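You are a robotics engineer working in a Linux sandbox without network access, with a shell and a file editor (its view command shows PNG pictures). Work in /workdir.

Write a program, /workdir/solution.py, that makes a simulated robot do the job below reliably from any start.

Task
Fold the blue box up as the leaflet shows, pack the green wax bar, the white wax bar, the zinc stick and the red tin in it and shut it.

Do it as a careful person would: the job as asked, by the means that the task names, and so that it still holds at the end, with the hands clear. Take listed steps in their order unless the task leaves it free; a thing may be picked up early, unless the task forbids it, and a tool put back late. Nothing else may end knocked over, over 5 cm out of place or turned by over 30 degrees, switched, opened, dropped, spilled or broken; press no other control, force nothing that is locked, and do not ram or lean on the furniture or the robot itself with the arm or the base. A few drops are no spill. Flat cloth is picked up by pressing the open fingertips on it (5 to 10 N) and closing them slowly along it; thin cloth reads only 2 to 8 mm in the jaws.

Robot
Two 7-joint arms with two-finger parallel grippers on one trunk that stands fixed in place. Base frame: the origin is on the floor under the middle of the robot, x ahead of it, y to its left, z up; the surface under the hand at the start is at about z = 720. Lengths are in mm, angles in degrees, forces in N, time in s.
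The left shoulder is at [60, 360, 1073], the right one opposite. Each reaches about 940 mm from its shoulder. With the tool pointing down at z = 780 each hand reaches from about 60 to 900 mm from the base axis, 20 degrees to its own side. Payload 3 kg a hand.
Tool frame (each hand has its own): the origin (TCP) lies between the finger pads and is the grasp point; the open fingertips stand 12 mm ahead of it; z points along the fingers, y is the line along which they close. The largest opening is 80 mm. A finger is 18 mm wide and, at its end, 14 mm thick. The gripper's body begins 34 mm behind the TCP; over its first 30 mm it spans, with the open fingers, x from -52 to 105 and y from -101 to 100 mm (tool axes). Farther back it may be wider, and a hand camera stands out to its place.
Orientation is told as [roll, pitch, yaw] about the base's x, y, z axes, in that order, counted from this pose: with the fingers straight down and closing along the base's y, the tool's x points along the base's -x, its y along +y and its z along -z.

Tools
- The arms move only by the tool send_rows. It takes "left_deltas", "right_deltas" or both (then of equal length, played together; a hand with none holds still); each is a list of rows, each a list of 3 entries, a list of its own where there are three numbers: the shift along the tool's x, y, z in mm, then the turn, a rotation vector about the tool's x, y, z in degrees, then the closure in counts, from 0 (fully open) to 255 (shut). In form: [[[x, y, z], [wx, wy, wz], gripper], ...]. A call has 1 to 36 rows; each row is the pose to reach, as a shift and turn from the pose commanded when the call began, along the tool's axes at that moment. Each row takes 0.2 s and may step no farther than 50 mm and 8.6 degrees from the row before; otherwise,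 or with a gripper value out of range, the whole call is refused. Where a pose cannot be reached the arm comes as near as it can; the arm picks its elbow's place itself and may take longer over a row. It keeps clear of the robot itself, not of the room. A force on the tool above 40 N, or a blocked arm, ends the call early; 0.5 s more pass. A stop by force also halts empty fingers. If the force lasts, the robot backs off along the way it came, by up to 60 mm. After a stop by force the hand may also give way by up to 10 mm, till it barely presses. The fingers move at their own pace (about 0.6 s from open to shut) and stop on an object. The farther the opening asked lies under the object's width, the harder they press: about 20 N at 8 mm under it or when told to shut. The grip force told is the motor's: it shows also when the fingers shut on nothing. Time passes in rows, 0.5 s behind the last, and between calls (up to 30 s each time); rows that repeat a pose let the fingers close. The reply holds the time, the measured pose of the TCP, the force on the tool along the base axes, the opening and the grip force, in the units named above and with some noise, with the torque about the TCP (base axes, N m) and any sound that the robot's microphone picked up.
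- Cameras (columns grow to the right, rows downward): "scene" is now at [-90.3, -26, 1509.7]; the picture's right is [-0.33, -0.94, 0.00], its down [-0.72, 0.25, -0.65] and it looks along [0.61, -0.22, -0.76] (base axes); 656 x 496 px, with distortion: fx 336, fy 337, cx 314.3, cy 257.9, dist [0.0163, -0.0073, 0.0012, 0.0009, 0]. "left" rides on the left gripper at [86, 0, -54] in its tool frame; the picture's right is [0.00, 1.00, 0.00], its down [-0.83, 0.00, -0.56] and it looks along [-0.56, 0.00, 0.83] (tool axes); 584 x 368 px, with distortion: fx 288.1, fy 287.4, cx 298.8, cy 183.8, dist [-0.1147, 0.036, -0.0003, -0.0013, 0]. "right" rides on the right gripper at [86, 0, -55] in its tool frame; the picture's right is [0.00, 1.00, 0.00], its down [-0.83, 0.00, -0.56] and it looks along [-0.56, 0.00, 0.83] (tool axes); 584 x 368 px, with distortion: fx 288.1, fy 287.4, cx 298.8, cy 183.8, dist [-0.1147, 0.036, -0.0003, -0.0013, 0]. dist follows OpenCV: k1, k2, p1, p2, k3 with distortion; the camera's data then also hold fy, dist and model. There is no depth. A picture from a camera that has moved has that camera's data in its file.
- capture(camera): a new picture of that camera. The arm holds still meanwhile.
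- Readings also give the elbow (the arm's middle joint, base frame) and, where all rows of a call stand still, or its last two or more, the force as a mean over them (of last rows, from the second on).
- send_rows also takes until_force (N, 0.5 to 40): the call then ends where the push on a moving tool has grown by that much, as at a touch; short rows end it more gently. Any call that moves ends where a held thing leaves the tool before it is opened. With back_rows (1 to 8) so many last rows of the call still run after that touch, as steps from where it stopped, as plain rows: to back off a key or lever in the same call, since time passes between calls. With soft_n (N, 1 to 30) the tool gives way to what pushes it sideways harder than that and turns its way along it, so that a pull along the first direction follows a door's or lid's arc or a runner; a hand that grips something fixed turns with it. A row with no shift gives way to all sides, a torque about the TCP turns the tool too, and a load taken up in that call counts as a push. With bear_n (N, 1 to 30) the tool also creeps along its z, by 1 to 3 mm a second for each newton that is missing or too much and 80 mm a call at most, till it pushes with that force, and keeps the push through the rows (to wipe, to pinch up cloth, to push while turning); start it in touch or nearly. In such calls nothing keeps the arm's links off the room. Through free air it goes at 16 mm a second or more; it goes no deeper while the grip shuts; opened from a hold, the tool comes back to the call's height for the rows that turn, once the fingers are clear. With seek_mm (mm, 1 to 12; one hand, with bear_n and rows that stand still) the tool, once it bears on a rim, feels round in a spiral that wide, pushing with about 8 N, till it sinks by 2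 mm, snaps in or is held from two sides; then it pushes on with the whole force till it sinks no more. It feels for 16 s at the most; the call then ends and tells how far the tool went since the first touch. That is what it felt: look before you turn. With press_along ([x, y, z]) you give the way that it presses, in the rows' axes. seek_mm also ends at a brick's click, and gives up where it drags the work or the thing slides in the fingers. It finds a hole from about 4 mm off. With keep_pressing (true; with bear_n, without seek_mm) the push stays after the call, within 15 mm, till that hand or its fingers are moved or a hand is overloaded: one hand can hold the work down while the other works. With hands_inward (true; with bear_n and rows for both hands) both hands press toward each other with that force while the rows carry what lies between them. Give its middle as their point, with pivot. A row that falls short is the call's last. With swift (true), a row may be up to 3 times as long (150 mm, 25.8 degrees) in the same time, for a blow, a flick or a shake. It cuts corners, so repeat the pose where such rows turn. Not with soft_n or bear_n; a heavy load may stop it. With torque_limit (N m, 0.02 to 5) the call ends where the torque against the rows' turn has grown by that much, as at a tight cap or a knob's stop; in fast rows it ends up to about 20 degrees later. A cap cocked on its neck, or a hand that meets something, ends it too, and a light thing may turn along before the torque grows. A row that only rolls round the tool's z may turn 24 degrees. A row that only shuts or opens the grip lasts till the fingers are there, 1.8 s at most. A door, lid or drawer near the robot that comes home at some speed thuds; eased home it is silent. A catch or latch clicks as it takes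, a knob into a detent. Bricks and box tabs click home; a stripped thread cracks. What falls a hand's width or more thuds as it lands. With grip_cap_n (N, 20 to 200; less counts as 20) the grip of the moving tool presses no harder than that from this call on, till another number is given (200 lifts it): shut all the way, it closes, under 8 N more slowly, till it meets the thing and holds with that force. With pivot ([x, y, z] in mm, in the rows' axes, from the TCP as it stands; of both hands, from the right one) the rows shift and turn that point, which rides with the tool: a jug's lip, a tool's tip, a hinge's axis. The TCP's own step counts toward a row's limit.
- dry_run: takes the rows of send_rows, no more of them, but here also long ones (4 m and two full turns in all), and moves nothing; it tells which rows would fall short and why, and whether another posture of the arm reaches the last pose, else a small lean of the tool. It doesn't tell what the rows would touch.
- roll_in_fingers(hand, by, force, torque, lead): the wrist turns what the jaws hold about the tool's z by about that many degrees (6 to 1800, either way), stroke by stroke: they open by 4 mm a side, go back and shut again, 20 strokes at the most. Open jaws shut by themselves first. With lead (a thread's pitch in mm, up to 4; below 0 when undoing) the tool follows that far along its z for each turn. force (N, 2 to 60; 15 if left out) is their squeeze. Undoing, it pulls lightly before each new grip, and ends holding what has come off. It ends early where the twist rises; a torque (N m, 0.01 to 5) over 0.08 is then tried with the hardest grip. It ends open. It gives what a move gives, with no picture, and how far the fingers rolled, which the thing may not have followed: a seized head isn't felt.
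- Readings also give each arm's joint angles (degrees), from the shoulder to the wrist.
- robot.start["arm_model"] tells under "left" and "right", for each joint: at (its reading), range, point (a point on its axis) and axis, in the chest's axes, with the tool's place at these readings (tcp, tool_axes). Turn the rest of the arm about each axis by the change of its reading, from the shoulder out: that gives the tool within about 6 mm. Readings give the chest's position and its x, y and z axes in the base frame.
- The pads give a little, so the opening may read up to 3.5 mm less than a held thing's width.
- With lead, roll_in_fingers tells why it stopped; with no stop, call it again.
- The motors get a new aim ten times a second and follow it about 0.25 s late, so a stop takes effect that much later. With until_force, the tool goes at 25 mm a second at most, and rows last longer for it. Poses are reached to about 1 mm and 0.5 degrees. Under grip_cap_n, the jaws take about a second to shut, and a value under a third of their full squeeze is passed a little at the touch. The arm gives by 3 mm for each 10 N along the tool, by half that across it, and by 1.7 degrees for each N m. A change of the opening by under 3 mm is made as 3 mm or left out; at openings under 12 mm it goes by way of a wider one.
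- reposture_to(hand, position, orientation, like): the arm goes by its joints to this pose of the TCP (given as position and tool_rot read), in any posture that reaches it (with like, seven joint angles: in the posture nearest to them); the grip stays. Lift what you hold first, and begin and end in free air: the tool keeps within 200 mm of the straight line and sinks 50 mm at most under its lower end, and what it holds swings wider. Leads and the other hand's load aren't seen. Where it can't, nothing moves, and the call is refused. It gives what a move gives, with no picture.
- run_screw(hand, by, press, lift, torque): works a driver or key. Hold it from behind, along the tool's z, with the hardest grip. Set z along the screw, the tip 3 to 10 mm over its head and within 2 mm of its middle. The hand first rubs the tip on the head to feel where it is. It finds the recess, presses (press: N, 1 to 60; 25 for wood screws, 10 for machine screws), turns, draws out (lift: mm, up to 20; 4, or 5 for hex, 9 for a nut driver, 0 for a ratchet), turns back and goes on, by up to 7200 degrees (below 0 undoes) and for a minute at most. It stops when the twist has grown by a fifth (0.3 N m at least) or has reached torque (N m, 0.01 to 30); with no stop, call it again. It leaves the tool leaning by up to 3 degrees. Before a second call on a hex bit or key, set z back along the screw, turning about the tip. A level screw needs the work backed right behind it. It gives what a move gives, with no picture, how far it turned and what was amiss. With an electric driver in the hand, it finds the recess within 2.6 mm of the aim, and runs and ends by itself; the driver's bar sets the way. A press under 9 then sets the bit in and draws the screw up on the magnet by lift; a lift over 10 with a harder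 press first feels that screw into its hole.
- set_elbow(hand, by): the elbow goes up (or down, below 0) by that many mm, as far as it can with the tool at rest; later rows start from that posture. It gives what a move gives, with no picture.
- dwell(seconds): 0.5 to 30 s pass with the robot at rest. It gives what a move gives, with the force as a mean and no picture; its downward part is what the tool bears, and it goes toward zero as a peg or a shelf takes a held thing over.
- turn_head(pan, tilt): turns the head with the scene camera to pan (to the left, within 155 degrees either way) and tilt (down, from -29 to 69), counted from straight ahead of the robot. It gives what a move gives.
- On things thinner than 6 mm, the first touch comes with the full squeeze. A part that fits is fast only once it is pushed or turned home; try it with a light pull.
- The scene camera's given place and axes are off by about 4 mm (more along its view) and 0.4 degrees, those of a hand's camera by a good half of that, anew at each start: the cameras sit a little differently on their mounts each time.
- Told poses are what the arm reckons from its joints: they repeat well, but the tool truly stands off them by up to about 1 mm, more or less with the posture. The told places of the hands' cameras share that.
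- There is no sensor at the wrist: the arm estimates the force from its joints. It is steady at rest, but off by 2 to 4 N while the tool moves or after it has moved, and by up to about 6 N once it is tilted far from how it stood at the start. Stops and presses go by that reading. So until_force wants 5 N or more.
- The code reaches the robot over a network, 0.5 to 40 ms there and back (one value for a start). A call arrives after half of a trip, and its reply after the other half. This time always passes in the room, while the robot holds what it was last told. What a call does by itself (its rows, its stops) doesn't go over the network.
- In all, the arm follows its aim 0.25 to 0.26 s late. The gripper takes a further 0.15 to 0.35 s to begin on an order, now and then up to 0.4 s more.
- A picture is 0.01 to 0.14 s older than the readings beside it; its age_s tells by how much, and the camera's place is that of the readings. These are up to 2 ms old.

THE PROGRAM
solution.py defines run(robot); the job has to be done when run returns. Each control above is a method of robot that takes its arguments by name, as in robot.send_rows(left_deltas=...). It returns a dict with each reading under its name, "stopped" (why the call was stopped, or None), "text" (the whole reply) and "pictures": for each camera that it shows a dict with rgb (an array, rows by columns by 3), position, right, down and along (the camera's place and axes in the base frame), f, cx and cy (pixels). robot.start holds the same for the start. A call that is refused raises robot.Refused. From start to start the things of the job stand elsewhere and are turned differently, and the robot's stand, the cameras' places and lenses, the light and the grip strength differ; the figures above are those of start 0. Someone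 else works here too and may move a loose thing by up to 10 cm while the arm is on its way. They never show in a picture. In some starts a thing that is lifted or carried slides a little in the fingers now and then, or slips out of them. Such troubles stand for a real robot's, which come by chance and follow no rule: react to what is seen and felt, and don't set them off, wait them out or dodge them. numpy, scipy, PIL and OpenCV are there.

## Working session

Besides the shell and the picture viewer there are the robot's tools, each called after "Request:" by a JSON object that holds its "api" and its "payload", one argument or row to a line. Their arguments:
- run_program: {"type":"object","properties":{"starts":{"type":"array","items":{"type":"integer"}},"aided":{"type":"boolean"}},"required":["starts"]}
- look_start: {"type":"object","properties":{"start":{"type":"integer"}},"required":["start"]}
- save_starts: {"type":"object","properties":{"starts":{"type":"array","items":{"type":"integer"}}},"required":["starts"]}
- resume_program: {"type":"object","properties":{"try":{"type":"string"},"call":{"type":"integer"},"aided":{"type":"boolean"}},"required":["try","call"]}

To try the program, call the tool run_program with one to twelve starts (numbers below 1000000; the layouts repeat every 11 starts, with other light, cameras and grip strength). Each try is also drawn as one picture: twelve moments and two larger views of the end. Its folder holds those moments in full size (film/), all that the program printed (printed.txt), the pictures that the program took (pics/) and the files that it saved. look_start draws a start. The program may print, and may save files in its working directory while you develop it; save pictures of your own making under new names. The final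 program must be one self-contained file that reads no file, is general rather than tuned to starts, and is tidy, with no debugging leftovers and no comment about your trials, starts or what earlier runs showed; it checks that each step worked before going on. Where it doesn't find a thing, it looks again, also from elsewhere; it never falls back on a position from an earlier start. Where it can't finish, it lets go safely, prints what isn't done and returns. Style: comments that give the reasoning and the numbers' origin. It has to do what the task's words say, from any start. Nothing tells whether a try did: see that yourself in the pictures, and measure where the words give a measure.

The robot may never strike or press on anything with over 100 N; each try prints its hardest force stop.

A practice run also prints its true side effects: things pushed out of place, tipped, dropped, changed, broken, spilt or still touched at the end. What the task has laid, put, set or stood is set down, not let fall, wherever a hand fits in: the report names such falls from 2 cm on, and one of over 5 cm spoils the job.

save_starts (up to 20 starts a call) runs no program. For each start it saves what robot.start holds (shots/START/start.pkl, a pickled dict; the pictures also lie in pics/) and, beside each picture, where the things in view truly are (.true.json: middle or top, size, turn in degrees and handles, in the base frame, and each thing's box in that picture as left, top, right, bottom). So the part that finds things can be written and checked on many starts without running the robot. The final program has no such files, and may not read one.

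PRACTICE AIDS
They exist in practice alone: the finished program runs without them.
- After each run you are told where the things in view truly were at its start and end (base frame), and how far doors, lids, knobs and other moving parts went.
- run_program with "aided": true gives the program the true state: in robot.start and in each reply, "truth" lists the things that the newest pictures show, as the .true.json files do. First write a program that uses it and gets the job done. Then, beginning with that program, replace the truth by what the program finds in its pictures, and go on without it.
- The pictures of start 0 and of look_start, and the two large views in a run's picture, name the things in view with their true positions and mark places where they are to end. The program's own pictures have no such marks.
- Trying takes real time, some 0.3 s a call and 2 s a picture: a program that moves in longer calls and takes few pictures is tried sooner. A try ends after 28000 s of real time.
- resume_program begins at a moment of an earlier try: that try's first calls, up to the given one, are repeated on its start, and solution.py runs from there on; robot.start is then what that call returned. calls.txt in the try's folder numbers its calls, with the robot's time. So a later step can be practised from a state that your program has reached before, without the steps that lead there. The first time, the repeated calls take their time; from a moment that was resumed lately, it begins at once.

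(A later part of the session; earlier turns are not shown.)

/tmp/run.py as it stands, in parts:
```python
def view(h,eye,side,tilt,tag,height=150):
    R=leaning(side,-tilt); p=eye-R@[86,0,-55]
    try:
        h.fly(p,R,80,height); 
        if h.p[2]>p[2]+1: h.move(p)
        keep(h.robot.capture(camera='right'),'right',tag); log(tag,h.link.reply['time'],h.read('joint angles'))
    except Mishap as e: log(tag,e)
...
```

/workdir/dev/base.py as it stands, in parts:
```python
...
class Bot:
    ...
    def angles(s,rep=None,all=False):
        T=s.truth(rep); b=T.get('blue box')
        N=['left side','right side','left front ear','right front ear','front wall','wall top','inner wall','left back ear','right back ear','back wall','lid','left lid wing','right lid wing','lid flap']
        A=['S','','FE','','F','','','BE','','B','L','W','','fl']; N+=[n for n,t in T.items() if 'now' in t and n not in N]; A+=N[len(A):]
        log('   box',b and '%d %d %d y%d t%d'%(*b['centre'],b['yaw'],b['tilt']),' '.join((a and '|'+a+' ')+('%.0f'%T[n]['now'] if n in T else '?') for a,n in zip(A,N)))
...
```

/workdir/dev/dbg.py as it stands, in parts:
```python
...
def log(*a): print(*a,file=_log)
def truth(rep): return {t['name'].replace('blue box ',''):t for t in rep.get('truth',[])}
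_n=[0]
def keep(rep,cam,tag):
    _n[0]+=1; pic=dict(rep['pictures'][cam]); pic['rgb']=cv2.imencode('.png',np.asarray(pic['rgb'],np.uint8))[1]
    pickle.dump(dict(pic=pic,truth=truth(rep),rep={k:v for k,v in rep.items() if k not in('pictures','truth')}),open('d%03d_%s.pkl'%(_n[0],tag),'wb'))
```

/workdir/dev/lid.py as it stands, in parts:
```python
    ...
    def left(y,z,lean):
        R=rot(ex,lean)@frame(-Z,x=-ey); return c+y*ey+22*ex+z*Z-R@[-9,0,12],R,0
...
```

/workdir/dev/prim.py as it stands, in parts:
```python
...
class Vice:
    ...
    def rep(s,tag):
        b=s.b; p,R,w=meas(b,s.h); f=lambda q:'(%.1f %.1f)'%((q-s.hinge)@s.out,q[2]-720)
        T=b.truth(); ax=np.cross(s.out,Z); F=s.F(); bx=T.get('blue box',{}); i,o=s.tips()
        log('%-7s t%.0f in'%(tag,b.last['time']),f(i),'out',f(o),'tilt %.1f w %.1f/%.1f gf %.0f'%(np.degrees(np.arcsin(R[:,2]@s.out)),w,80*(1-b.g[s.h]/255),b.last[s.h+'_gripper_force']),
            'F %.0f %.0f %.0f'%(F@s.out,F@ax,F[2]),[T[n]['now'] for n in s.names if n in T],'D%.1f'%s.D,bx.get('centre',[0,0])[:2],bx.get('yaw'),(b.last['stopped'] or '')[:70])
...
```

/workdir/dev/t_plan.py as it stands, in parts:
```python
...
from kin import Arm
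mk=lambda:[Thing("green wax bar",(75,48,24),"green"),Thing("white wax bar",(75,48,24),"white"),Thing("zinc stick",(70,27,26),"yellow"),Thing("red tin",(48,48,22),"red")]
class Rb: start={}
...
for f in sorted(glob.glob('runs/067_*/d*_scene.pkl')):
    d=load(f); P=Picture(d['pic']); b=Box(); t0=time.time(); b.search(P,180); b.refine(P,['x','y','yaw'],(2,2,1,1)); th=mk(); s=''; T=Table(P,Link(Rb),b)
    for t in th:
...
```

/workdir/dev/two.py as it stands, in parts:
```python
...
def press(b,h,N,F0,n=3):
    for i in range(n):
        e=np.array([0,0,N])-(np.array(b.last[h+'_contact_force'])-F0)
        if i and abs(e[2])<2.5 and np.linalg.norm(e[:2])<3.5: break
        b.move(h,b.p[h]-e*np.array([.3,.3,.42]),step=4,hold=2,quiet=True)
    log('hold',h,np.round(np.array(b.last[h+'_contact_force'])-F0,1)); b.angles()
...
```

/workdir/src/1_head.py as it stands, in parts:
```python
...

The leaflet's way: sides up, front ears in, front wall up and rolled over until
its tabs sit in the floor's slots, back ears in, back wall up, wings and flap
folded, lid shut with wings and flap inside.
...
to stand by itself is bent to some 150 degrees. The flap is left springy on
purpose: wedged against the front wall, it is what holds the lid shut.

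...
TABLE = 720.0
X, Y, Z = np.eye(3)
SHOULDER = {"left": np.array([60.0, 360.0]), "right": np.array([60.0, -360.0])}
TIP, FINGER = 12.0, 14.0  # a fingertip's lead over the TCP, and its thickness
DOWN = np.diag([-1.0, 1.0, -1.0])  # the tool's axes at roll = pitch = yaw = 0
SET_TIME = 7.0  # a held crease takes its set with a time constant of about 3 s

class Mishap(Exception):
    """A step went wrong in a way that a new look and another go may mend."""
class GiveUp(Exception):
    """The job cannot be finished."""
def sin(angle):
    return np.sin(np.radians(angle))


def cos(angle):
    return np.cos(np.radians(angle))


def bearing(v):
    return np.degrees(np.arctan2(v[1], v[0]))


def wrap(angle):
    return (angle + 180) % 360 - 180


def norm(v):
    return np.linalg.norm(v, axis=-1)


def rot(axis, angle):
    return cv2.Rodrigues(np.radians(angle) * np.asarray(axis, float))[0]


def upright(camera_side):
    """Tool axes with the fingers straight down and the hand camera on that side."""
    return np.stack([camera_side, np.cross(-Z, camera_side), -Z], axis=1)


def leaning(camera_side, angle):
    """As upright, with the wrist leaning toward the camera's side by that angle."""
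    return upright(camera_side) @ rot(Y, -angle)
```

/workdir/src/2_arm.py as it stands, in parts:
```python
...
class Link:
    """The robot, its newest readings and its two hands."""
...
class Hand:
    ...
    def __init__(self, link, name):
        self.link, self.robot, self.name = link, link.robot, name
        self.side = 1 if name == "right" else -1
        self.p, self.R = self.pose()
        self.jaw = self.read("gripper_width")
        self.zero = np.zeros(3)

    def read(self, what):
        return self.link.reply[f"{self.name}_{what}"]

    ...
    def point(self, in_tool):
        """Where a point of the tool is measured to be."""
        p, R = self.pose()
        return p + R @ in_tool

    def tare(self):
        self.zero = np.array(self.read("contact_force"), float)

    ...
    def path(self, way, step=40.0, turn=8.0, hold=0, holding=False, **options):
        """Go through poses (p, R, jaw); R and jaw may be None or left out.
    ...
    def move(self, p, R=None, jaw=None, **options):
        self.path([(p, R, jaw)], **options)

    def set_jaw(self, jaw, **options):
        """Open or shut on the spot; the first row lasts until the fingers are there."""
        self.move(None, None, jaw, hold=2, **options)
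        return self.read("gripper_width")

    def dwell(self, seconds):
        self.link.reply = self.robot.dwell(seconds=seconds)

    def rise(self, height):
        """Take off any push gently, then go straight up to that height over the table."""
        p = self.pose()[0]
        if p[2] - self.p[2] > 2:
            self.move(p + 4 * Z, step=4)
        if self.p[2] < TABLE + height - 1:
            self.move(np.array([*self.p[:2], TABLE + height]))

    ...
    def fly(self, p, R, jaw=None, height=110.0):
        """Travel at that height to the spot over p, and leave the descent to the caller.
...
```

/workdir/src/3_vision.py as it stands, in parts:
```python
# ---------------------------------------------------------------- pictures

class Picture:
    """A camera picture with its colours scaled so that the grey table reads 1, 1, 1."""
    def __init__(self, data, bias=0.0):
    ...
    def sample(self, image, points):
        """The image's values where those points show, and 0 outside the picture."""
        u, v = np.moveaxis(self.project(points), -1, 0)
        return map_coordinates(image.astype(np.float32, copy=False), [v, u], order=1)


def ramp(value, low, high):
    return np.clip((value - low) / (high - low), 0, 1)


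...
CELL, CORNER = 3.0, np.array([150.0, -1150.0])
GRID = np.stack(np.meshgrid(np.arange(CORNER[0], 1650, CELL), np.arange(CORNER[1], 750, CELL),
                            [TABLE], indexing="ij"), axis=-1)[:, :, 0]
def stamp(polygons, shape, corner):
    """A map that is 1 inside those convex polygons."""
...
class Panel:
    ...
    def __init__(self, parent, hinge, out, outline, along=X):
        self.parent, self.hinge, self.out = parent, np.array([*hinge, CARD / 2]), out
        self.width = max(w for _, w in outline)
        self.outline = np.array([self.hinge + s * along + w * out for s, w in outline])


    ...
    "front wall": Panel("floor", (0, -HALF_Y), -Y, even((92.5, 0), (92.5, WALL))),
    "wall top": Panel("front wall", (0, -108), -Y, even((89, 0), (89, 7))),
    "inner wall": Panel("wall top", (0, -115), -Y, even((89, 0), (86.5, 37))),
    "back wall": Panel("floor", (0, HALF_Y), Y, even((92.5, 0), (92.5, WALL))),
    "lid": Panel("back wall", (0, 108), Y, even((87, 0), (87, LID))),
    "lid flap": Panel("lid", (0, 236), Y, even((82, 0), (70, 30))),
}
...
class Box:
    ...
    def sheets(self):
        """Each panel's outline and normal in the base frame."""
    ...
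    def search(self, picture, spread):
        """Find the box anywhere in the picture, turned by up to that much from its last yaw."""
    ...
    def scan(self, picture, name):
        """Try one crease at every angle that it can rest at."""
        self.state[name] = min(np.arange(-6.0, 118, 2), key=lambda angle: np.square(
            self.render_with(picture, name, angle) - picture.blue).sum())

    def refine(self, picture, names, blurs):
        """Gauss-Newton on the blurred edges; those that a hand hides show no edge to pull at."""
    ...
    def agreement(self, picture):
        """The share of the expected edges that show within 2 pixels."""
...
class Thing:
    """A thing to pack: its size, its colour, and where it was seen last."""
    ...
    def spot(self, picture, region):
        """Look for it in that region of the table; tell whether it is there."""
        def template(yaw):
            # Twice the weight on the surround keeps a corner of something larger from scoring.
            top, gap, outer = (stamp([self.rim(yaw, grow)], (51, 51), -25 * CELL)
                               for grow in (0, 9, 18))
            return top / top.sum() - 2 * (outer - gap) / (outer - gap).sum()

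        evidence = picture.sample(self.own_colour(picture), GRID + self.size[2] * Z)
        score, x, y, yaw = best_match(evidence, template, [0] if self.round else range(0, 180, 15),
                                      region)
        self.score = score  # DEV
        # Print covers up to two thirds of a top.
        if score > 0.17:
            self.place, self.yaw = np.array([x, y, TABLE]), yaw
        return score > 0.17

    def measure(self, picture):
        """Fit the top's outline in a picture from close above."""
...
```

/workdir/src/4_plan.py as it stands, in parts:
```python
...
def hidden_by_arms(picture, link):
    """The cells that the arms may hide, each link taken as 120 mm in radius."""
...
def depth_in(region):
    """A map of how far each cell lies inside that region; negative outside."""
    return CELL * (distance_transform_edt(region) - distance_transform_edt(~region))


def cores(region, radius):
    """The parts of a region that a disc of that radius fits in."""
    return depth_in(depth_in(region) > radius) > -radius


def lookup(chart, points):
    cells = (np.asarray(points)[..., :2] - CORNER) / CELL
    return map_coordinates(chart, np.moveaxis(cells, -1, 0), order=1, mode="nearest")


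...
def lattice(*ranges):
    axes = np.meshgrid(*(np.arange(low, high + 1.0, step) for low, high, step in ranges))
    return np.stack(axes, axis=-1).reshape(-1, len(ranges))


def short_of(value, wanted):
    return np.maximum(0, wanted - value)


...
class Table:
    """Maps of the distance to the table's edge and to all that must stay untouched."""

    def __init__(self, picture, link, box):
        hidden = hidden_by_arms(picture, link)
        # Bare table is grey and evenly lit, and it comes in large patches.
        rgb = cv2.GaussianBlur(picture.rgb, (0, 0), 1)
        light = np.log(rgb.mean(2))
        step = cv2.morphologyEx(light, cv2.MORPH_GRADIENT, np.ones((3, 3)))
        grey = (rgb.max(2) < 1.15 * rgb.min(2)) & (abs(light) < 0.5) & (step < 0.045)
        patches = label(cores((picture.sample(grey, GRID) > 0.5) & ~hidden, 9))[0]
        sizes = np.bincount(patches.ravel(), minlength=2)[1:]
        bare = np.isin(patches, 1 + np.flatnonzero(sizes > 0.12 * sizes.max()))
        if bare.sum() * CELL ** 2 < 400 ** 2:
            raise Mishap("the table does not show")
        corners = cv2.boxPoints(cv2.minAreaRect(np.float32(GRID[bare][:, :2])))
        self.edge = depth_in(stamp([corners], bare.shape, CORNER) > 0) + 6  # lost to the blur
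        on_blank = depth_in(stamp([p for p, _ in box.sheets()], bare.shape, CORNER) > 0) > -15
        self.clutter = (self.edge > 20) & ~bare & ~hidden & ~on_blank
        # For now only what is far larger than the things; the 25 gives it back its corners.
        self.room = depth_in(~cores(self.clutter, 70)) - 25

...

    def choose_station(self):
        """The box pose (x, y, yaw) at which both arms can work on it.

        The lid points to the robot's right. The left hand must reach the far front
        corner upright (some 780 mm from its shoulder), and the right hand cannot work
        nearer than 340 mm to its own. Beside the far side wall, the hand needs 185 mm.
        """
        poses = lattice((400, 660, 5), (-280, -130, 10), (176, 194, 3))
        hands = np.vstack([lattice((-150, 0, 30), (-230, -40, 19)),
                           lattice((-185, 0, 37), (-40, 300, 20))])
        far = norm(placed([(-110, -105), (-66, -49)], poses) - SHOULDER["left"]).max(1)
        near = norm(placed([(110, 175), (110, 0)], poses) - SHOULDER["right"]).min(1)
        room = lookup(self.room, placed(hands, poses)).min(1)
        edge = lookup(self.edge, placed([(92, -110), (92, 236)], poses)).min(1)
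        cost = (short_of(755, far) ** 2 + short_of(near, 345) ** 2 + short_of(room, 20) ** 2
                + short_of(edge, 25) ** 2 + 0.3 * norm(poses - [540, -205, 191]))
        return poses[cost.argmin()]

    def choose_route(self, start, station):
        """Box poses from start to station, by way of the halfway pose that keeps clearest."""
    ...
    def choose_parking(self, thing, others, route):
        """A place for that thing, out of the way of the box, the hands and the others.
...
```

View /tmp/a.png

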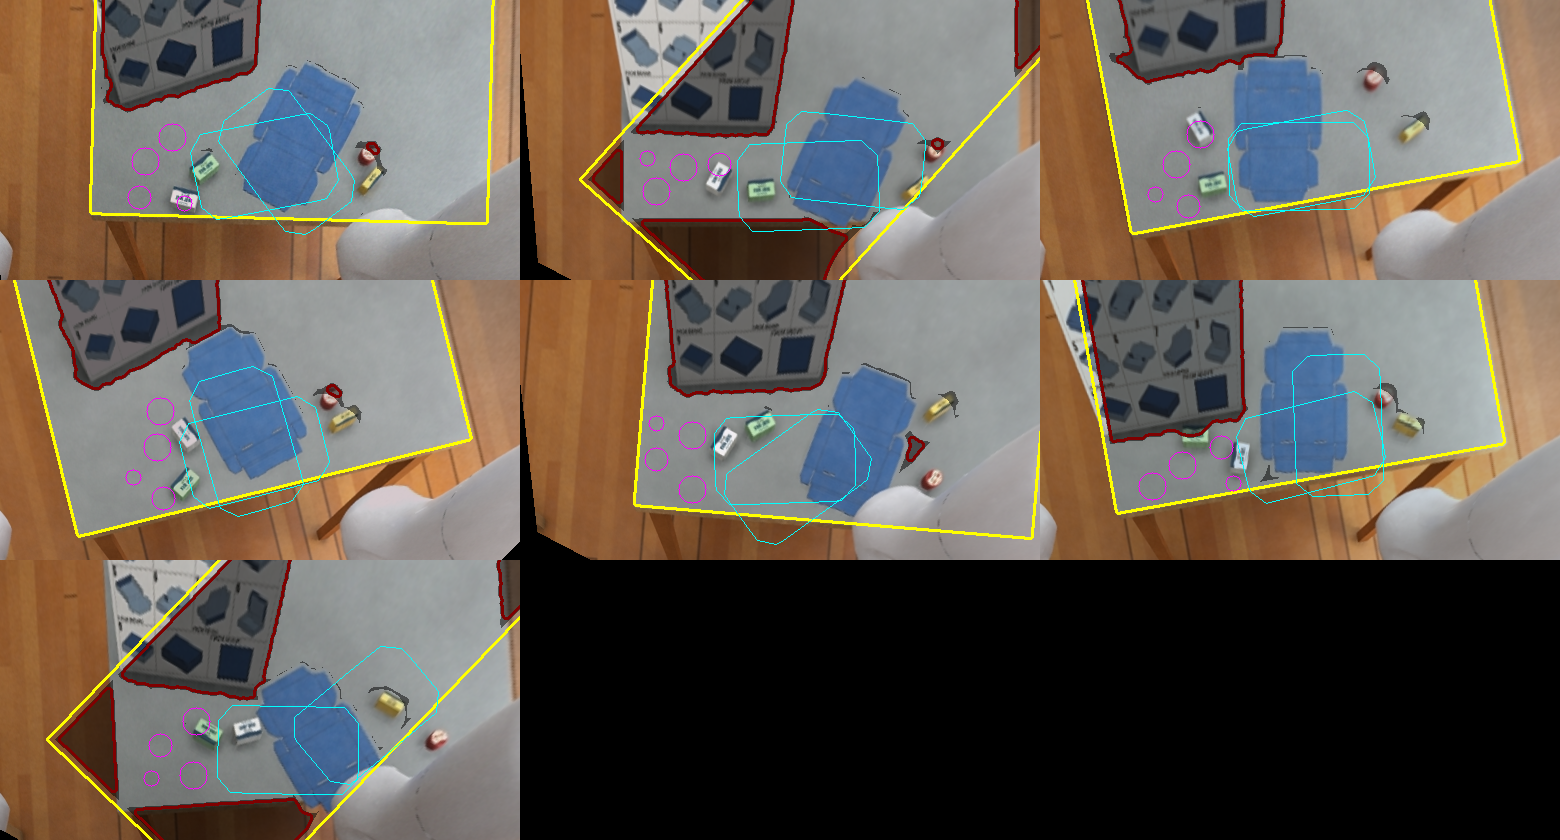

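```bash
cd /workdir; python3 - <<'E'
s=open('src/4_plan.py').read()
a=s.index('    def __init__(self, picture, link, box):'); b=s.index('    def choose_station')
s=s[:a]+'''    def __init__(self, picture, hidden, box):
        rgb = cv2.GaussianBlur(picture.rgb, (0, 0), 1)
        light = np.log(rgb.mean(2))
        grey = (picture.sample(rgb.min(2) / rgb.max(2), GRID) > 0.86) & ~hidden
        step = picture.sample(cv2.morphologyEx(light, cv2.MORPH_GRADIENT, np.ones((3, 3))), GRID)
        light = picture.sample(light, GRID)
        # Bare table is grey and evenly lit, and it comes in large patches.
        patches = label(cores(grey & (abs(light) < 0.5) & (step < 0.045), 9))[0]
        sizes = np.bincount(patches.ravel(), minlength=2)[1:]
        bare = np.isin(patches, 1 + np.flatnonzero(sizes > 0.12 * sizes.max()))
        if bare.sum() * CELL ** 2 < 400 ** 2:
            raise Mishap("the table does not show")
        # It goes on into the shadows at the foot of things.
        gap, nearest = distance_transform_edt(~bare, return_indices=True)
        bare |= grey & (gap * CELL < 30) & (light < light[tuple(nearest)] + 0.03)
        floor = (picture.sample(rgb[..., 0] / rgb[..., 2], GRID) > 1.4) & ~hidden
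        self.edge = self.rectangle(GRID[bare][::7], GRID[floor][::7])
        on_blank = depth_in(stamp([p for p, _ in box.sheets()], bare.shape, CORNER) > 0) > -12
        self.clutter = (self.edge > 15) & ~bare & ~hidden & ~on_blank
        # For now only what is far larger than the things; the 25 gives it back its corners.
        self.room = depth_in(~cores(self.clutter, 70)) - 25

    @staticmethod
    def rectangle(inner, outer):
        """The depth in the rectangle about the inner points that takes in fewest outer ones."""
        def depth(points, yaw):
            axes = rot(Z, yaw)[:, :2]
            low, high = np.percentile(inner @ axes, [0.1, 99.9], axis=0)
            return np.minimum(points @ axes - low, high - points @ axes).min(-1)

        yaw = min(np.arange(-45, 45, 0.5), key=lambda yaw: (depth(outer, yaw) > -15).sum())
        return depth(GRID, yaw)

    def set_apart(self, things):
        """Once the things are found, all other clutter counts as an obstacle."""
        for thing in things:
            self.clutter &= (norm(GRID - thing.place) > thing.radius + 30) | (self.room < -35)
        self.room = depth_in(~cores(self.clutter, 18))

'''+s[b:]
open('src/4_plan.py','w').write(s)
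s=open('src/3_vision.py').read()
s=s.replace("GRID + self.size[2] * Z)","GRID + 0.6 * self.size[2] * Z)")
open('src/3_vision.py','w').write(s)
E
sed -i 's/Table(P,Link(Rb),b)/Table(P,hidden_by_arms(P,Link(Rb)),b)/' dev/t_plan.py; python3 dev/t_plan.py | head -7
```

```text
start0/  | 0.89 11 -9 | 0.56 3 -1 | 0.57 2 10 | 0.35 24 -84 [ 540. -210.  191.] 3.0s
start1/  | 0.95 12 -6 | 0.60 11 -1 | 0.69 11 -10 | 0.33 25 2 [ 500. -270.  179.] 3.1s
start10  | 0.93 12 2 | 0.57 12 -15 | 0.48 18 -7 | 0.30 14 55 [ 555. -210.  191.] 3.1s
start2/  | 0.64 8 -3 | 0.61 13 -6 | 0.53 7 2 | 0.34 8 86 [ 540. -200.  191.] 3.4s
start4/  | 0.92 6 1 | 0.58 13 3 | 0.63 7 -5 | 0.47 3 29 [ 535. -210.  182.] 3.1s
start5/  | 0.95 9 0 | 0.57 13 7 | 0.67 11 -4 | 0.50 12 -45 [ 540. -230.  194.] 3.0s
start9/  | 0.62 5 1 | 0.58 8 0 | 0.83 4 0 | 0.48 8 70 [ 460. -190.  191.] 3.1s
```

View /tmp/a.png

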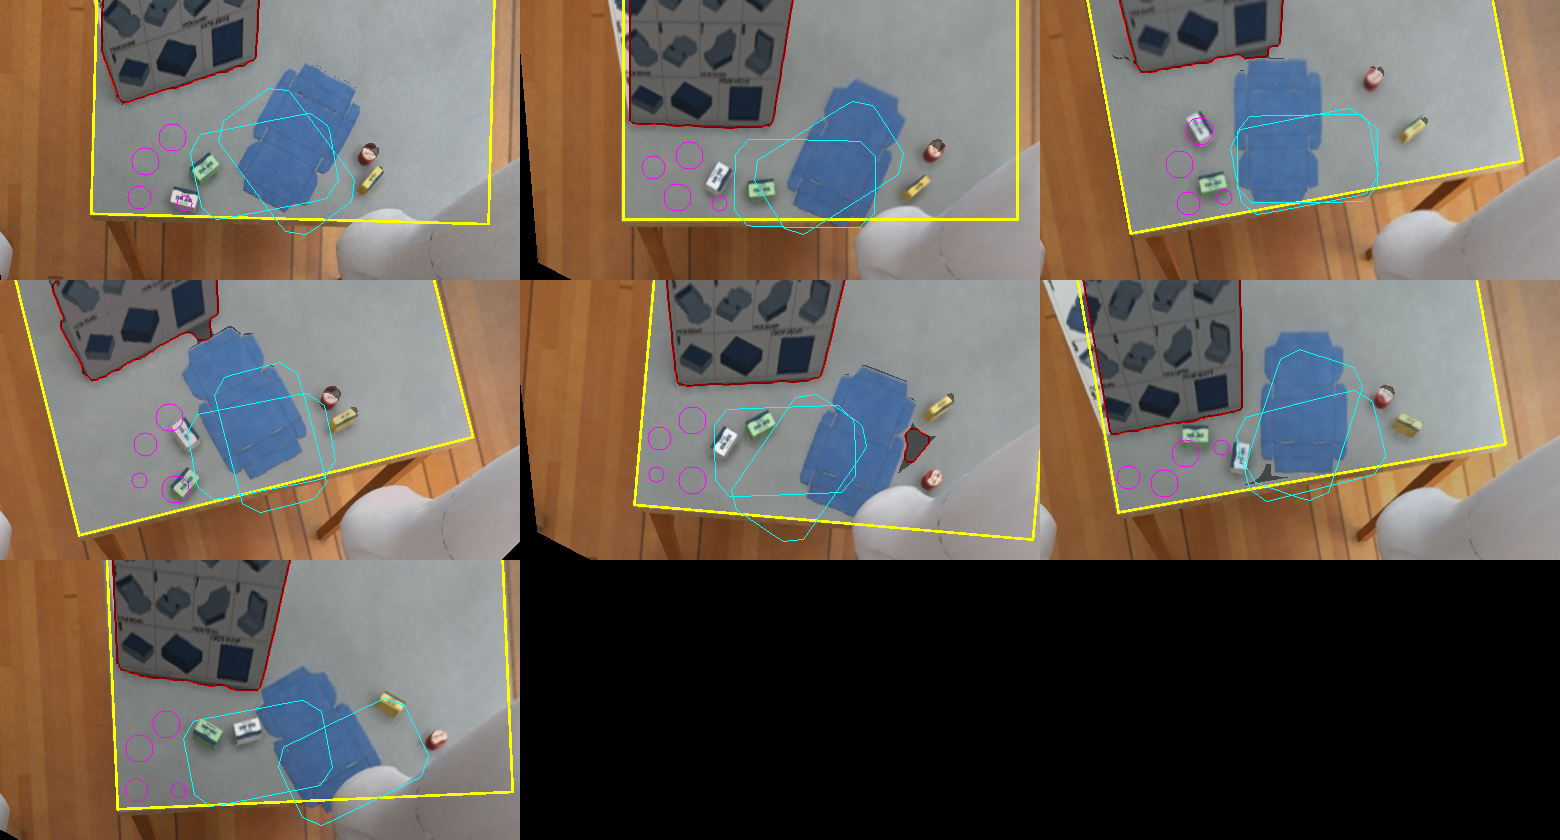

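```bash
cd /workdir; python3 - <<'E'
s=open('src/4_plan.py').read()
s=s.replace("""        patches = label(cores(grey & (abs(light) < 0.5) & (step < 0.045), 9))[0]
""","""        patches = label(cores(grey & (abs(light) < 0.5) & (step < 0.045), 9))[0]
""").replace("""        self.room = depth_in(~cores(self.clutter, 70)) - 25
""","""        self.room = depth_in(~cores(self.clutter, 70)) - 25
        self.clutter &= (patches == 0) | (self.room < 0)
""")
s=s.rstrip()+'''

    def choose_way(self, start, end):
        """Points to carry a thing along: over the table and wide of the obstacles."""
        halfway = (start + end) / 2 + lattice((-150, 150, 25), (-50, 50, 50), (0, 0, 1))
        ways = np.concatenate([np.linspace(start, halfway, 7),
                               np.linspace(halfway, end, 7)[1:]]).swapaxes(0, 1)
        cost = (short_of(lookup(self.room, ways), 75) ** 2
                + short_of(lookup(self.edge, ways), 35) ** 2).sum(1)
        return ways[(cost + 20 * norm(np.diff(ways, axis=1)).sum(1)).argmin()]


'''
open('src/4_plan.py','w').write(s)
s=open('src/1_head.py').read()
s=s.replace("SET_TIME =","CAMERA = np.array([86.0, 0.0, -55.0])  # the hand camera, in the tool frame\nGIVE = np.array([0.3, 0.3, 0.42])  # how far an arm and the card under it yield, mm per N\nSET_TIME =")
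open('src/1_head.py','w').write(s)
s=open('src/2_arm.py').read()
s=s.replace('''    def rise(self, height):''','''    def press(self, force):
        """Settle on a push straight down, with no sideways load left."""
        for trial in range(4):
            lack = force * Z - self.force()
            if trial and abs(lack[2]) < 2.5 and norm(lack[:2]) < 3.5:
                break
            self.move(self.p - GIVE * lack, step=4, hold=2)

    def hold_down(self, point, camera_side, lean, jaw, force=24.0):
        """Pin the card to the table with the fingertips, the wrist leaning out of the way."""
        R, corner = leaning(camera_side, lean), np.array([9, 0, TIP])
        p = point - R @ corner
        self.fly(p + 70 * Z, R, jaw)
        self.move(p + 8 * Z, hold=2)
        self.tare()
        self.move(p - 2 * Z, step=3, hold=2)
        self.press(force)
        if abs(self.point(corner)[2] - point[2]) > 6:
            raise Mishap(f"the {self.name} hand found no hold on the box")

    def lower_to(self, p):
        """Go down to p, or until the load touches; tell how far short of p that was."""
        try:
            self.move(p, step=5, hold=1, holding=True, until_force=7)
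        except Mishap as mishap:
            if "force on the tool changed" not in str(mishap):
                raise
        return self.pose()[0][2] - p[2]

    def rise(self, height):''')
open('src/2_arm.py','w').write(s)
E
cat > src/5_fold.py <<'E'
# ---------------------------------------------------------------- bending the card

class Crease:
    """Bends a panel up with one hand.

    The inner finger pins the neighbouring panel to the table, inset from the crease.
    The outer finger's pad bites the free edge, and the hand rocks about the inner
    fingertip while the jaws close, so that the pad travels on the panel's arc.
    Reach is how far the pad's end overlaps the panel from its edge.
    """

    PRESS = 26.0  # with less, the 20 N bite drags the inner finger over the card

    def __init__(self, hand, box, name, along, camera_side, extra=0.0):
        panel = PANELS[name]
        self.hand, self.camera_side = hand, camera_side
        self.out, self.width = box.axes @ panel.out, panel.width + extra
        self.hinge = box.at(*panel.hinge[:2]) + box.axes @ along - extra * self.out
        self.inset = 75 - self.width
        self.offset = np.zeros(3)  # the command's lead over the true pose: it makes the forces

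    def span(self, angle, reach):
        """The jaw and tilt for the panel at that angle. Past 22 degrees the hand would ground."""
        along, normal = np.array([cos(angle), sin(angle)]), np.array([sin(angle), -cos(angle)])
        root = [self.inset + FINGER, CARD / 2 * min(0, angle / 17 - 1)] + CARD / 2 * normal
        edge = root + self.width * along
        if angle > 90:
            tilt = min(22, bearing(edge - reach * along))
        else:
            tilt = min(22, bearing(edge) - np.degrees(np.arcsin(reach / norm(edge))))
        line = np.array([cos(tilt), sin(tilt)])
        length = edge @ line if angle - tilt < 90 else root @ normal / (line @ normal)
        return length - FINGER, tilt

    def pose(self, jaw, tilt, up=0.0, lead=0.0):
        axis = np.cross(self.out, Z)
        # The fingertip's rounded corner lets the hand sink as it tilts.
        pivot = self.hinge - (self.inset + FINGER) * self.out + (CARD - 1.5 * ramp(tilt, 0, 8)) * Z
        p = pivot + rot(axis, tilt) @ ((FINGER + jaw / 2) * self.out + TIP * Z)
        return p + self.offset + up * Z, rot(axis, tilt + lead) @ upright(self.camera_side)

    def tips(self):
        """The measured places of the pivot and of the working pad's end."""
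        inward = -np.sign(self.hand.R[:, 1] @ self.out)
        half = self.hand.read("gripper_width") / 2
        return (self.hand.point([0, inward * (half + FINGER), TIP]),
                self.hand.point([0, -inward * half, TIP]))

    def aim_force(self, press, gain=1.0, inward=0.0):
        self.offset -= gain * GIVE * (press * Z + inward * self.out - self.hand.force())

    def rebase(self, inset=None):
        """The blank travels with the inner finger, so reckon the crease from that."""
        shift = (self.tips()[0] - self.hinge) @ self.out + self.inset + FINGER
        inset = self.inset if inset is None else inset
        self.hinge = self.hinge + (shift + inset - self.inset) * self.out
        self.offset -= shift * self.out
        self.inset = inset

    def bear(self, way, press, jaw, tilt, **pace):
        """Come down along that way onto the inner finger, and load it."""
        self.offset = -6 * Z
        self.hand.path([*way, self.pose(jaw, tilt)], hold=2, **pace)
        for _ in range(3):
            self.aim_force(press)
            self.hand.move(*self.pose(jaw, tilt), step=3, hold=2)
            force = self.hand.force()
            if abs(force[2] - press) < 2.5 and norm(force[:2]) < 3.5:
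                break
        self.rebase()
        self.note("bear")  # DEV
        if self.tips()[0][2] > TABLE + CARD + 5:
            raise Mishap("the finger did not come down on the flat card")

    def bite(self, angle, reach, squeeze):
        jaw, tilt = self.span(angle, reach)
        self.hand.move(*self.pose(jaw - 1, max(tilt, -0.6)), jaw - squeeze,
                       step=2, hold=1, grip_cap_n=20)
        self.rebase(self.inset + self.hand.read("gripper_width") + 1.2 - jaw)  # the pad gives 1.2
        self.note("bite")  # DEV
        self.aim_force(self.PRESS, 0.6, 3)

    def stroke(self, start, end, step, reach_at, squeeze):
        """Follow the arc, setting the forces right after every eight rows."""
        angles = np.linspace(start, end, int((end - start) / step) + 2)[1:]
        order = self.hand.jaw
        for part in np.array_split(angles, int(np.ceil(len(angles) / 8))):
            way = []
            for angle in part:
                reach = reach_at(angle)
                jaw, tilt = self.span(angle, reach)
                # The jaws lag the arm by three rows, and they move only in steps over 3 mm.
                soon = self.span(min(angle + 3 * step, end), reach)[0] - squeeze * ramp(angle, 80, 50)
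                if soon < order - (1 if angle == end else 3.2):
                    order = min(soon, order - 3.2)
                # The wrist yields by some 2 degrees to the off-centre push.
                lead = np.interp(angle, [0, 15, 60, 120], [1, 2.3, 2, 0])
                way.append((*self.pose(jaw, tilt, lead=lead), order))
            self.hand.path(way, hold=2, grip_cap_n=20)
            self.note("s%.0f" % part[-1])  # DEV
            self.aim_force(np.interp(part[-1], [50, 80], [self.PRESS - 0.5, 18]), 0.8, 3)
        return jaw, tilt

    def lift(self, end):
        """Raise a flat panel by its edge, and keep it there to take a set."""
        hand, jaw = self.hand, self.inset + self.width
        # The outer fingertip lands beside the edge and skims the table up to it.
        skim = (jaw + 2 * FINGER) * sin(3) - 1.5 * CARD
        self.offset = 7 * self.out
        hand.fly(*self.pose(jaw, -3), jaw)
        hand.move(*self.pose(jaw, -3, skim + 5), jaw, hold=3)
        hand.tare()
        way = [self.pose(jaw, -3, skim)]
        self.hinge, self.offset = self.hinge - 2 * self.out, np.zeros(3)
        way += [self.pose(jaw, -3, skim), self.pose(jaw, -1.6, -1.5)]
        self.bear(way, self.PRESS + 2, jaw, -0.6, step=2.5, turn=0.7)
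        self.bite(0, 0, 12)
        jaw, tilt = self.stroke(0, end, 2.2, lambda angle: 0, 0)
        if hand.read("gripper_force") < 2.5:
            raise Mishap("the panel's edge slid off the finger")
        hand.dwell(5.5)
        return jaw, tilt

    def step_down(self, jaw, tilt):
        """Let the lifted panel spring back, and take a deeper hold under its edge."""
        angle = np.degrees(np.arcsin((self.tips()[1][2] - TABLE) / self.width)) / 2 - 2
        reach = min(9, self.width * sin(angle) - 1.5)
        wide, low = self.span(angle, reach)
        self.offset[2] *= 0.35
        self.hand.path([self.pose(jaw, tilt)] * 2
                       + [(*self.pose(min(80, wide + 4), tilt), wide + 4)] * 2
                       + [self.pose(min(80, wide + 4), max(low, -0.6) + 2)], step=4, turn=2.5, hold=1)
        self.rebase()
        self.offset, low = np.zeros(3), max(low, -0.6)
        way = [self.pose(min(80, wide + 4), low, 2)]
        self.inset -= max(0, wide - 77.5)
        wide = min(80, wide + 3)
        way += [(*self.pose(wide, low, 2), wide)] * 3 + [self.pose(wide, low, -1)]
        self.bear(way, self.PRESS, wide, low, step=3)
        return angle, reach

    def straddle(self, angle):
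        """Come down over a panel that already stands off the table."""
        reach = min(11, self.width * sin(angle) - 1.5)
        jaw, tilt = self.span(angle, reach)
        jaw = min(80, jaw + 7)
        self.hand.fly(*self.pose(jaw, tilt), jaw)
        self.hand.move(*self.pose(jaw, tilt, 6), jaw, hold=3)
        self.hand.tare()
        self.bear([self.pose(jaw, tilt, -1)], self.PRESS, jaw, tilt, step=3)
        return angle, reach

    def flatten(self, final, tilt):
        """Late in the bend the panel moves mostly downward: rock the hand back onto it."""
        for _ in range(8):
            self.rebase()
            pad, jaw = self.tips()[1] - self.hinge, self.hand.read("gripper_width")
            high = pad[2] - CARD / 2 + (CARD / 2 - pad @ self.out * sin(final)) / cos(final)
            if high < 0.4:
                break
            tilt -= np.degrees(min(high, 2.5) / (jaw + FINGER))
            self.aim_force(19, 0.7, 3)
            self.hand.move(*self.pose(jaw, tilt), hold=3)
        self.note("flat")  # DEV

    def leave(self, jaw, tilt):
        self.offset = Z.copy()
        self.hand.path([self.pose(jaw, tilt), (*self.pose(jaw, tilt, 4), min(80, jaw + 10))],
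                       step=4, hold=2)
        self.hand.rise(100)

    def start_only(self, end):
        """Leave a flat panel standing just far enough off the table for a finger to get under."""
        jaw, tilt = self.lift(end)
        self.offset[2] *= 0.35
        self.hand.move(*self.pose(jaw, tilt), hold=1)
        self.leave(jaw, tilt)

    def bend(self, angle, final):
        """Bend the panel from its resting angle to the final one, and ease it back."""
        angle, reach = self.step_down(*self.lift(36)) if angle < 12 else self.straddle(angle)
        if angle < 50:
            self.bite(angle, reach, 10)
            self.stroke(angle, 58, 3, lambda angle: reach, 5)
        _, tilt = self.stroke(max(angle, 58), min(final, 143), 4.1, lambda angle: np.interp(
            angle, [58, 85, 115, 140], [reach, 11, 11, 8]), 5)
        if final > 143:
            self.flatten(final, tilt)
        self.hand.dwell(SET_TIME)
        self.aim_force(12)
        angles = np.arange(min(final, 143) - 6, 0.55 * final, -12)
        self.hand.path([(*self.pose(*self.span(a, 11)), self.span(a - 12, 11)[0]) for a in angles],
                       step=4, hold=2)
        self.leave(self.hand.read("gripper_width"), self.span(0.55 * final + 6, 11)[1])


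def overbend_side(hand, box, side):
    """Push a standing side wall down to 153 degrees with shut fingers; the blank is held.

    From about 138 degrees on, its ears bear on their neighbours, and it takes 18 N.
    """
    out, ey = SIDES[side] * box.axes[:, 0], box.axes[:, 1]
    hinge, final = box.at(SIDES[side] * HALF_X, 35, CARD / 2), 153

    def pose(angle, gap=0):
        turn = rot(np.cross(Z, out), 10 * ramp(angle, 130, 100))
        if angle <= 80:  # the finger's back bears on the wall's edge
            inward = 2 - WALL * cos(angle)
            up = WALL * sin(angle) - np.interp(angle, [40, 60, 80], [8, 10.5, 13.5])
        else:  # its corner bears on the wall's face
            lever = np.interp(angle, [95, 130], [25, 30])
            inward = -lever * cos(angle) - 0.5 * sin(angle)
            up = lever * sin(angle) - CARD / 2 * cos(angle)
        corner = hinge + (gap - inward) * out + up * Z
        return corner + turn @ (FINGER * out + TIP * Z), turn @ upright(ey)

    start = min(60, box[f"{side} side"])
    hand.fly(*pose(start, 11), 0)
    hand.move(*pose(start, 11), hold=1)
    hand.tare()
    for part in np.array_split(np.linspace(start, final, 12)[1:], 3):
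        hand.path([pose(angle) for angle in part], step=6, hold=1)
    goal, normal = hand.p, out * sin(final) - Z * cos(final)
    for _ in range(6):
        short = (hand.pose()[0] - goal) @ normal
        if short < 0.5:
            break
        spare = 26 - hand.force() @ normal
        hand.move(hand.p - min(1.5 * short, 0.33 * spare) * normal, hold=7)
    hand.dwell(SET_TIME)
    note(hand, "overbend %.1f" % short)  # DEV
    hand.path([*map(pose, range(final - 15, 60, -15)), pose(60, 8)], step=10)
    hand.rise(100)


def fold_ear(hand, box, side, end):
    """Swing an ear in about its upright crease with shut fingers; the blank is held."""
    ex, ey, _ = box.axes.T
    across, along = -SIDES[side] * ex, ey if end == "front" else -ey
    foot = box.at(0, 0, CARD / 2) - HALF_X * across - 66.5 * along
    lean = np.interp(norm(foot[:2] - SHOULDER[hand.name]), [750, 785], [10, 2])

    def pose(angle, gap=0):
        # A low push spares the side wall at first; a high one later keeps the ear's
        # tip from dipping into the floor's slot.
        height = np.interp(angle, [20, 55, 95, 130], [16, 22, 29, 26])
        turn = rot(np.cross(across, Z), lean * ramp(angle, 130, 70))
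        # The finger's corners that can meet the ear: it widens from 15 mm above its end.
        flare = FINGER + 0.65 * max(0, 23 - height)
        corners = np.array([turn @ (x * across + (up - TIP) * Z) + half * along
                            for x in (-9, 9)
                            for half, up in ((FINGER, 0), (FINGER, 15), (flare, 38 - height))])
        corners += (height + TIP - CARD / 2) * Z
        give = np.interp(angle, [0, 30, 90, 140], [6, 2, 6, 10])  # the side wall's own lean
        inward = across * cos(give) + Z * sin(give)
        ear = -cos(angle) * along + sin(angle) * inward
        normal = -sin(angle) * along - cos(angle) * inward
        contact = np.average(corners, axis=0, weights=np.exp(-corners @ normal / 2))
        wanted = [35 - contact @ ear, CARD / 2 + gap - min(corners @ normal), 0]
        p = foot + np.linalg.solve([ear, normal, Z], wanted) + (height + TIP - CARD / 2) * Z
        return p, turn @ upright(ex)

    hand.fly(*pose(-35, 7), 0)
    hand.move(*pose(-35, 7))
    for angles in (range(-30, 46, 15), range(60, 101, 10), np.linspace(110, 153, 4)):
        hand.path([pose(angle) for angle in angles], step=8, hold=1)
    hand.dwell(SET_TIME)
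    note(hand, "ear")  # DEV
    hand.path([pose(angle) for angle in range(138, 60, -15)], step=10)
    hand.rise(70)
    if end == "front":
        # A crease sticks within some 3 degrees. A slanting tap on the ear's top pulls the
        # side wall upright, so that the ear lies low enough for the wall to roll over it.
        base = foot - 8 * along + (TIP - CARD / 2) * Z
        hand.move(base + 17 * across + 58 * Z, upright(ex))
        hand.path([(base + x * across + z * Z,) for x, z in ((17, 48), (22, 43), (30, 37))],
                  step=6, hold=1)
        hand.move(base + 26 * across + 44 * Z)
    hand.rise(100)


def roll_front_wall(hand, holder, box):
    """Raise the front wall and roll the inner wall over the ears until its tabs sit home.

    Poses are told by the outer finger's pad end: how far it lies inside and above the
    front crease, with the hand's tilt and the jaw.
    """
    ex, ey, _ = box.axes.T

    def pose(inside, up, tilt, jaw, order=None):
        turn = rot(ex, tilt)
        p = box.at(0, inside - HALF_Y, up + CARD / 2) + turn @ (TIP * Z + jaw / 2 * ey)
        return p, turn @ upright(ex), jaw if order is None else order

    def on_arc(radius, angle, tilt, jaw=0, shift=0.0):
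        """The same, told by where the inner finger's back corner lies about the crease."""
        return pose(shift - radius * cos(angle) - (jaw + FINGER) * cos(tilt),
                    radius * sin(angle) - (jaw + FINGER) * sin(tilt), tilt, jaw)

    def go(*way, hold=1, **options):
        hand.path(way, step=6, turn=4, hold=hold, **options)
        note(hand, "roll")  # DEV

    holder.hold_down(box.at(0, 45, CARD), ey, 16, 50)
    first = on_arc(92, 1.6, 4) if box["front wall"] < 40 else pose(-36, 30, 37, 45)
    hand.fly(*first)
    hand.move(*first, hold=1)
    hand.tare()
    if box["front wall"] < 40:
        # The edge holds on the finger's back only if it is pressed with about 7 N.
        shift = 0.0
        for _ in range(4):
            go(on_arc(81, 1.8, 4, shift=shift), hold=2)
            push = -hand.force() @ ey
            if 4 < push < 11:
                break
            shift += 0.33 * (7 - push)
        go(*(on_arc(*k, shift=shift) for k in ((79.5, 6, 11), (78, 12, 19), (75, 22, 28))))
        go(on_arc(72, 35, 35), on_arc(70, 50, 37))
        go(on_arc(68, 65, 37), on_arc(67, 80, 37), on_arc(66, 92, 37))
        # The ears stop the front wall. The outer finger drops behind it, and the inner
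        # one curls the rest over.
        go(*(on_arc(66, 92, 37, jaw) for jaw in (7, 14, 21, 28, 35)), hold=2)
        go(on_arc(66, 110, 37, 35))
    go(pose(-9, 31, 33, 35))
    go(pose(-6, 30, 25, 35))
    holder.rise(90)
    holder.move(holder.p + 100 * ey + 40 * Z)
    for key in ((-5, 29, 14, 35), (-4, 26, 5, 32), (-1, 21, 0, 32), (-1, 15, 0, 32), (-1, 8, 0, 32)):
        go(pose(*key), hold=2, grip_cap_n=60)
        if hand.force()[2] > 27:
            raise Mishap("the inner wall jams on its way down")
    for jaws in ((28, 26, 24), (22, 20, 18), (16, 14, 12)):
        go(*(pose(-1, 8, 0, jaw, jaws[-1]) for jaw in jaws), hold=2)
    go(pose(-1, 8, 0, 11, 0), hold=6)
    go(pose(-1, 8, 0, 11, 60), hold=6)
    hand.rise(110)


def raise_back_wall(hand, box):
    """Swing the lid and the back wall up by the near wing; the tray is held."""
    ex, ey, _ = box.axes.T
    grip = leaning(-ey, -42)  # halves the swing between leaning back and leaning forward

    def pose(wall, lid, back=0, jaw=None):
        turn = rot(ex, wall + lid)
        crease = box.at(0, HALF_Y, CARD / 2) + WALL * rot(ex, wall) @ ey
        return crease + turn @ (87 * ex + 98 * ey + 22 * Z - back * grip[:, 2]), turn @ grip, jaw

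    now = box["back wall"], box["lid"]
    hand.fly(*pose(*now, 30, 24))
    hand.move(*pose(*now, 30))
    hand.move(*pose(*now), step=10)
    hand.move(*pose(*now, 0, 0), hold=5, grip_cap_n=30)
    way = [(wall, 0) for wall in range(int(now[0]) + 6, 43, 6)]
    way += [(50, -3), (58, -6), (66, -9), (74, -11), (82, -12), (90, -12)]
    hand.path([pose(*key) for key in way], step=20, hold=1)
    hand.dwell(SET_TIME)
    note(hand, "raised")  # DEV
    hand.path([pose(80, -9), pose(70, -5), pose(60, -2), pose(52, 0)], step=20, hold=1)
    hand.move(*pose(52, 0, 0, 24), hold=4)
    hand.move(*pose(52, 0, 80))


def shut_lid(hand, helper, box):
    """Push the lid over while the helper backs the front wall and then tucks the flap in."""
    ex, ey, _ = box.axes.T

    def helping(y, z, lean):
        R = leaning(-ey, lean)
        return box.at(22, y, z) - R @ [-9, 0, TIP], R, 0

    def pushing(slope, gap=0, behind=False):
        """The open hand with the lid at that slope: 0 is flat open, 180 shut."""
        lid = max(7 * ramp(slope, 37, 77), slope - 90)
        tilt = np.interp(slope, [164, 180], [30, 16])
        turn, ahead = rot(ex, slope), rot(ex, -tilt) @ -ey
        edge = (box.at(-22, HALF_Y, CARD / 2) + WALL * rot(ex, slope - lid) @ ey
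                + turn @ (LID * ey - (CARD / 2 + gap) * Z))
        if behind:  # the rear finger backs the back wall against the helper's push
            tip = edge - (LID + (80 * cos(tilt) - 2) / cos(slope)) * turn @ ey
        elif slope > 180 - tilt:  # the front fingertip presses on the lid
            tip = edge - 60 * turn @ ey
        else:  # the front finger's back pushes the lid
            overlap = np.interp(slope, [60, 100, 150], [14, 18, 46])
            tip = edge - overlap * rot(ex, max(slope, 90 - tilt)) @ ey - FINGER * ahead
        R = rot(ex, -tilt) @ upright(ex)
        return tip - 40 * ahead - TIP * R[:, 2], R, 80

    helper.fly(*helping(-86, 37, 36))
    helper.move(*helping(-86, 37, 36))
    helper.move(*helping(-70, 37, 36), step=5)
    start = min(box["back wall"] + box["lid"], 155)
    first = pushing(start, 18)
    hand.fly(*first, height=first[0][2] - TABLE + 70)
    hand.move(*first)
    for part in np.array_split(np.linspace(start, 163.5, int((163.5 - start) / 8) + 4), 4):
        hand.path([pushing(slope) for slope in part], step=15, hold=1)
        note(hand, "shut%.0f" % part[-1])  # DEV
    hand.move(*pushing(163.5, behind=True), step=3, hold=1)
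    # The flap's tip now hangs just over the front wall.
    helper.path([helping(-88, 40, 36), helping(-84, 49, 15), helping(-76, 49, 15)], step=8)
    helper.path([helping(-70, 47.5, 15), helping(-63, 45, 15), helping(-56, 44.5, 15)],
                step=2, hold=2)
    note(helper, "tuck")  # DEV
    hand.path([pushing(slope, behind=True) for slope in (165, 167, 169, 171)], step=3, hold=2)
    note(hand, "171")  # DEV
    helper.path([helping(-80, 46, 15), helping(-110, 50, 30)], step=8)
    hand.path([pushing(slope, behind=True) for slope in (174, 177, 180.5)], step=3, hold=2)
    hand.dwell(SET_TIME + 2)
    note(hand, "180")  # DEV
    hand.move(hand.p + 15 * Z + 3 * ey, step=3)
    hand.move(hand.p + 100 * Z + 60 * ey, step=15)


E
cat > src/6_job.py <<'E'
# ---------------------------------------------------------------- the job

EYE = 340.0  # from this height the hand camera sees the whole blank, at about 1 mm a pixel
CHAIN = ("front wall", "wall top", "inner wall")
# Shapes that the three front panels can be left in, from flat to locked.
CHAIN_SHAPES = ((0, 0, 0), (0, 1, 8), (0, 3, 19), (12, 8, 28), (28, 18, 38), (42, 35, 45),
                (54, 52, 55), (68, 62, 62), (89, 88, 93))


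class Job:
    def __init__(self, robot):
        self.robot, self.link = robot, Link(robot)
        self.left, self.right = self.link.left, self.link.right
        self.box, self.table, self.station, self.picture = Box(), None, None, None
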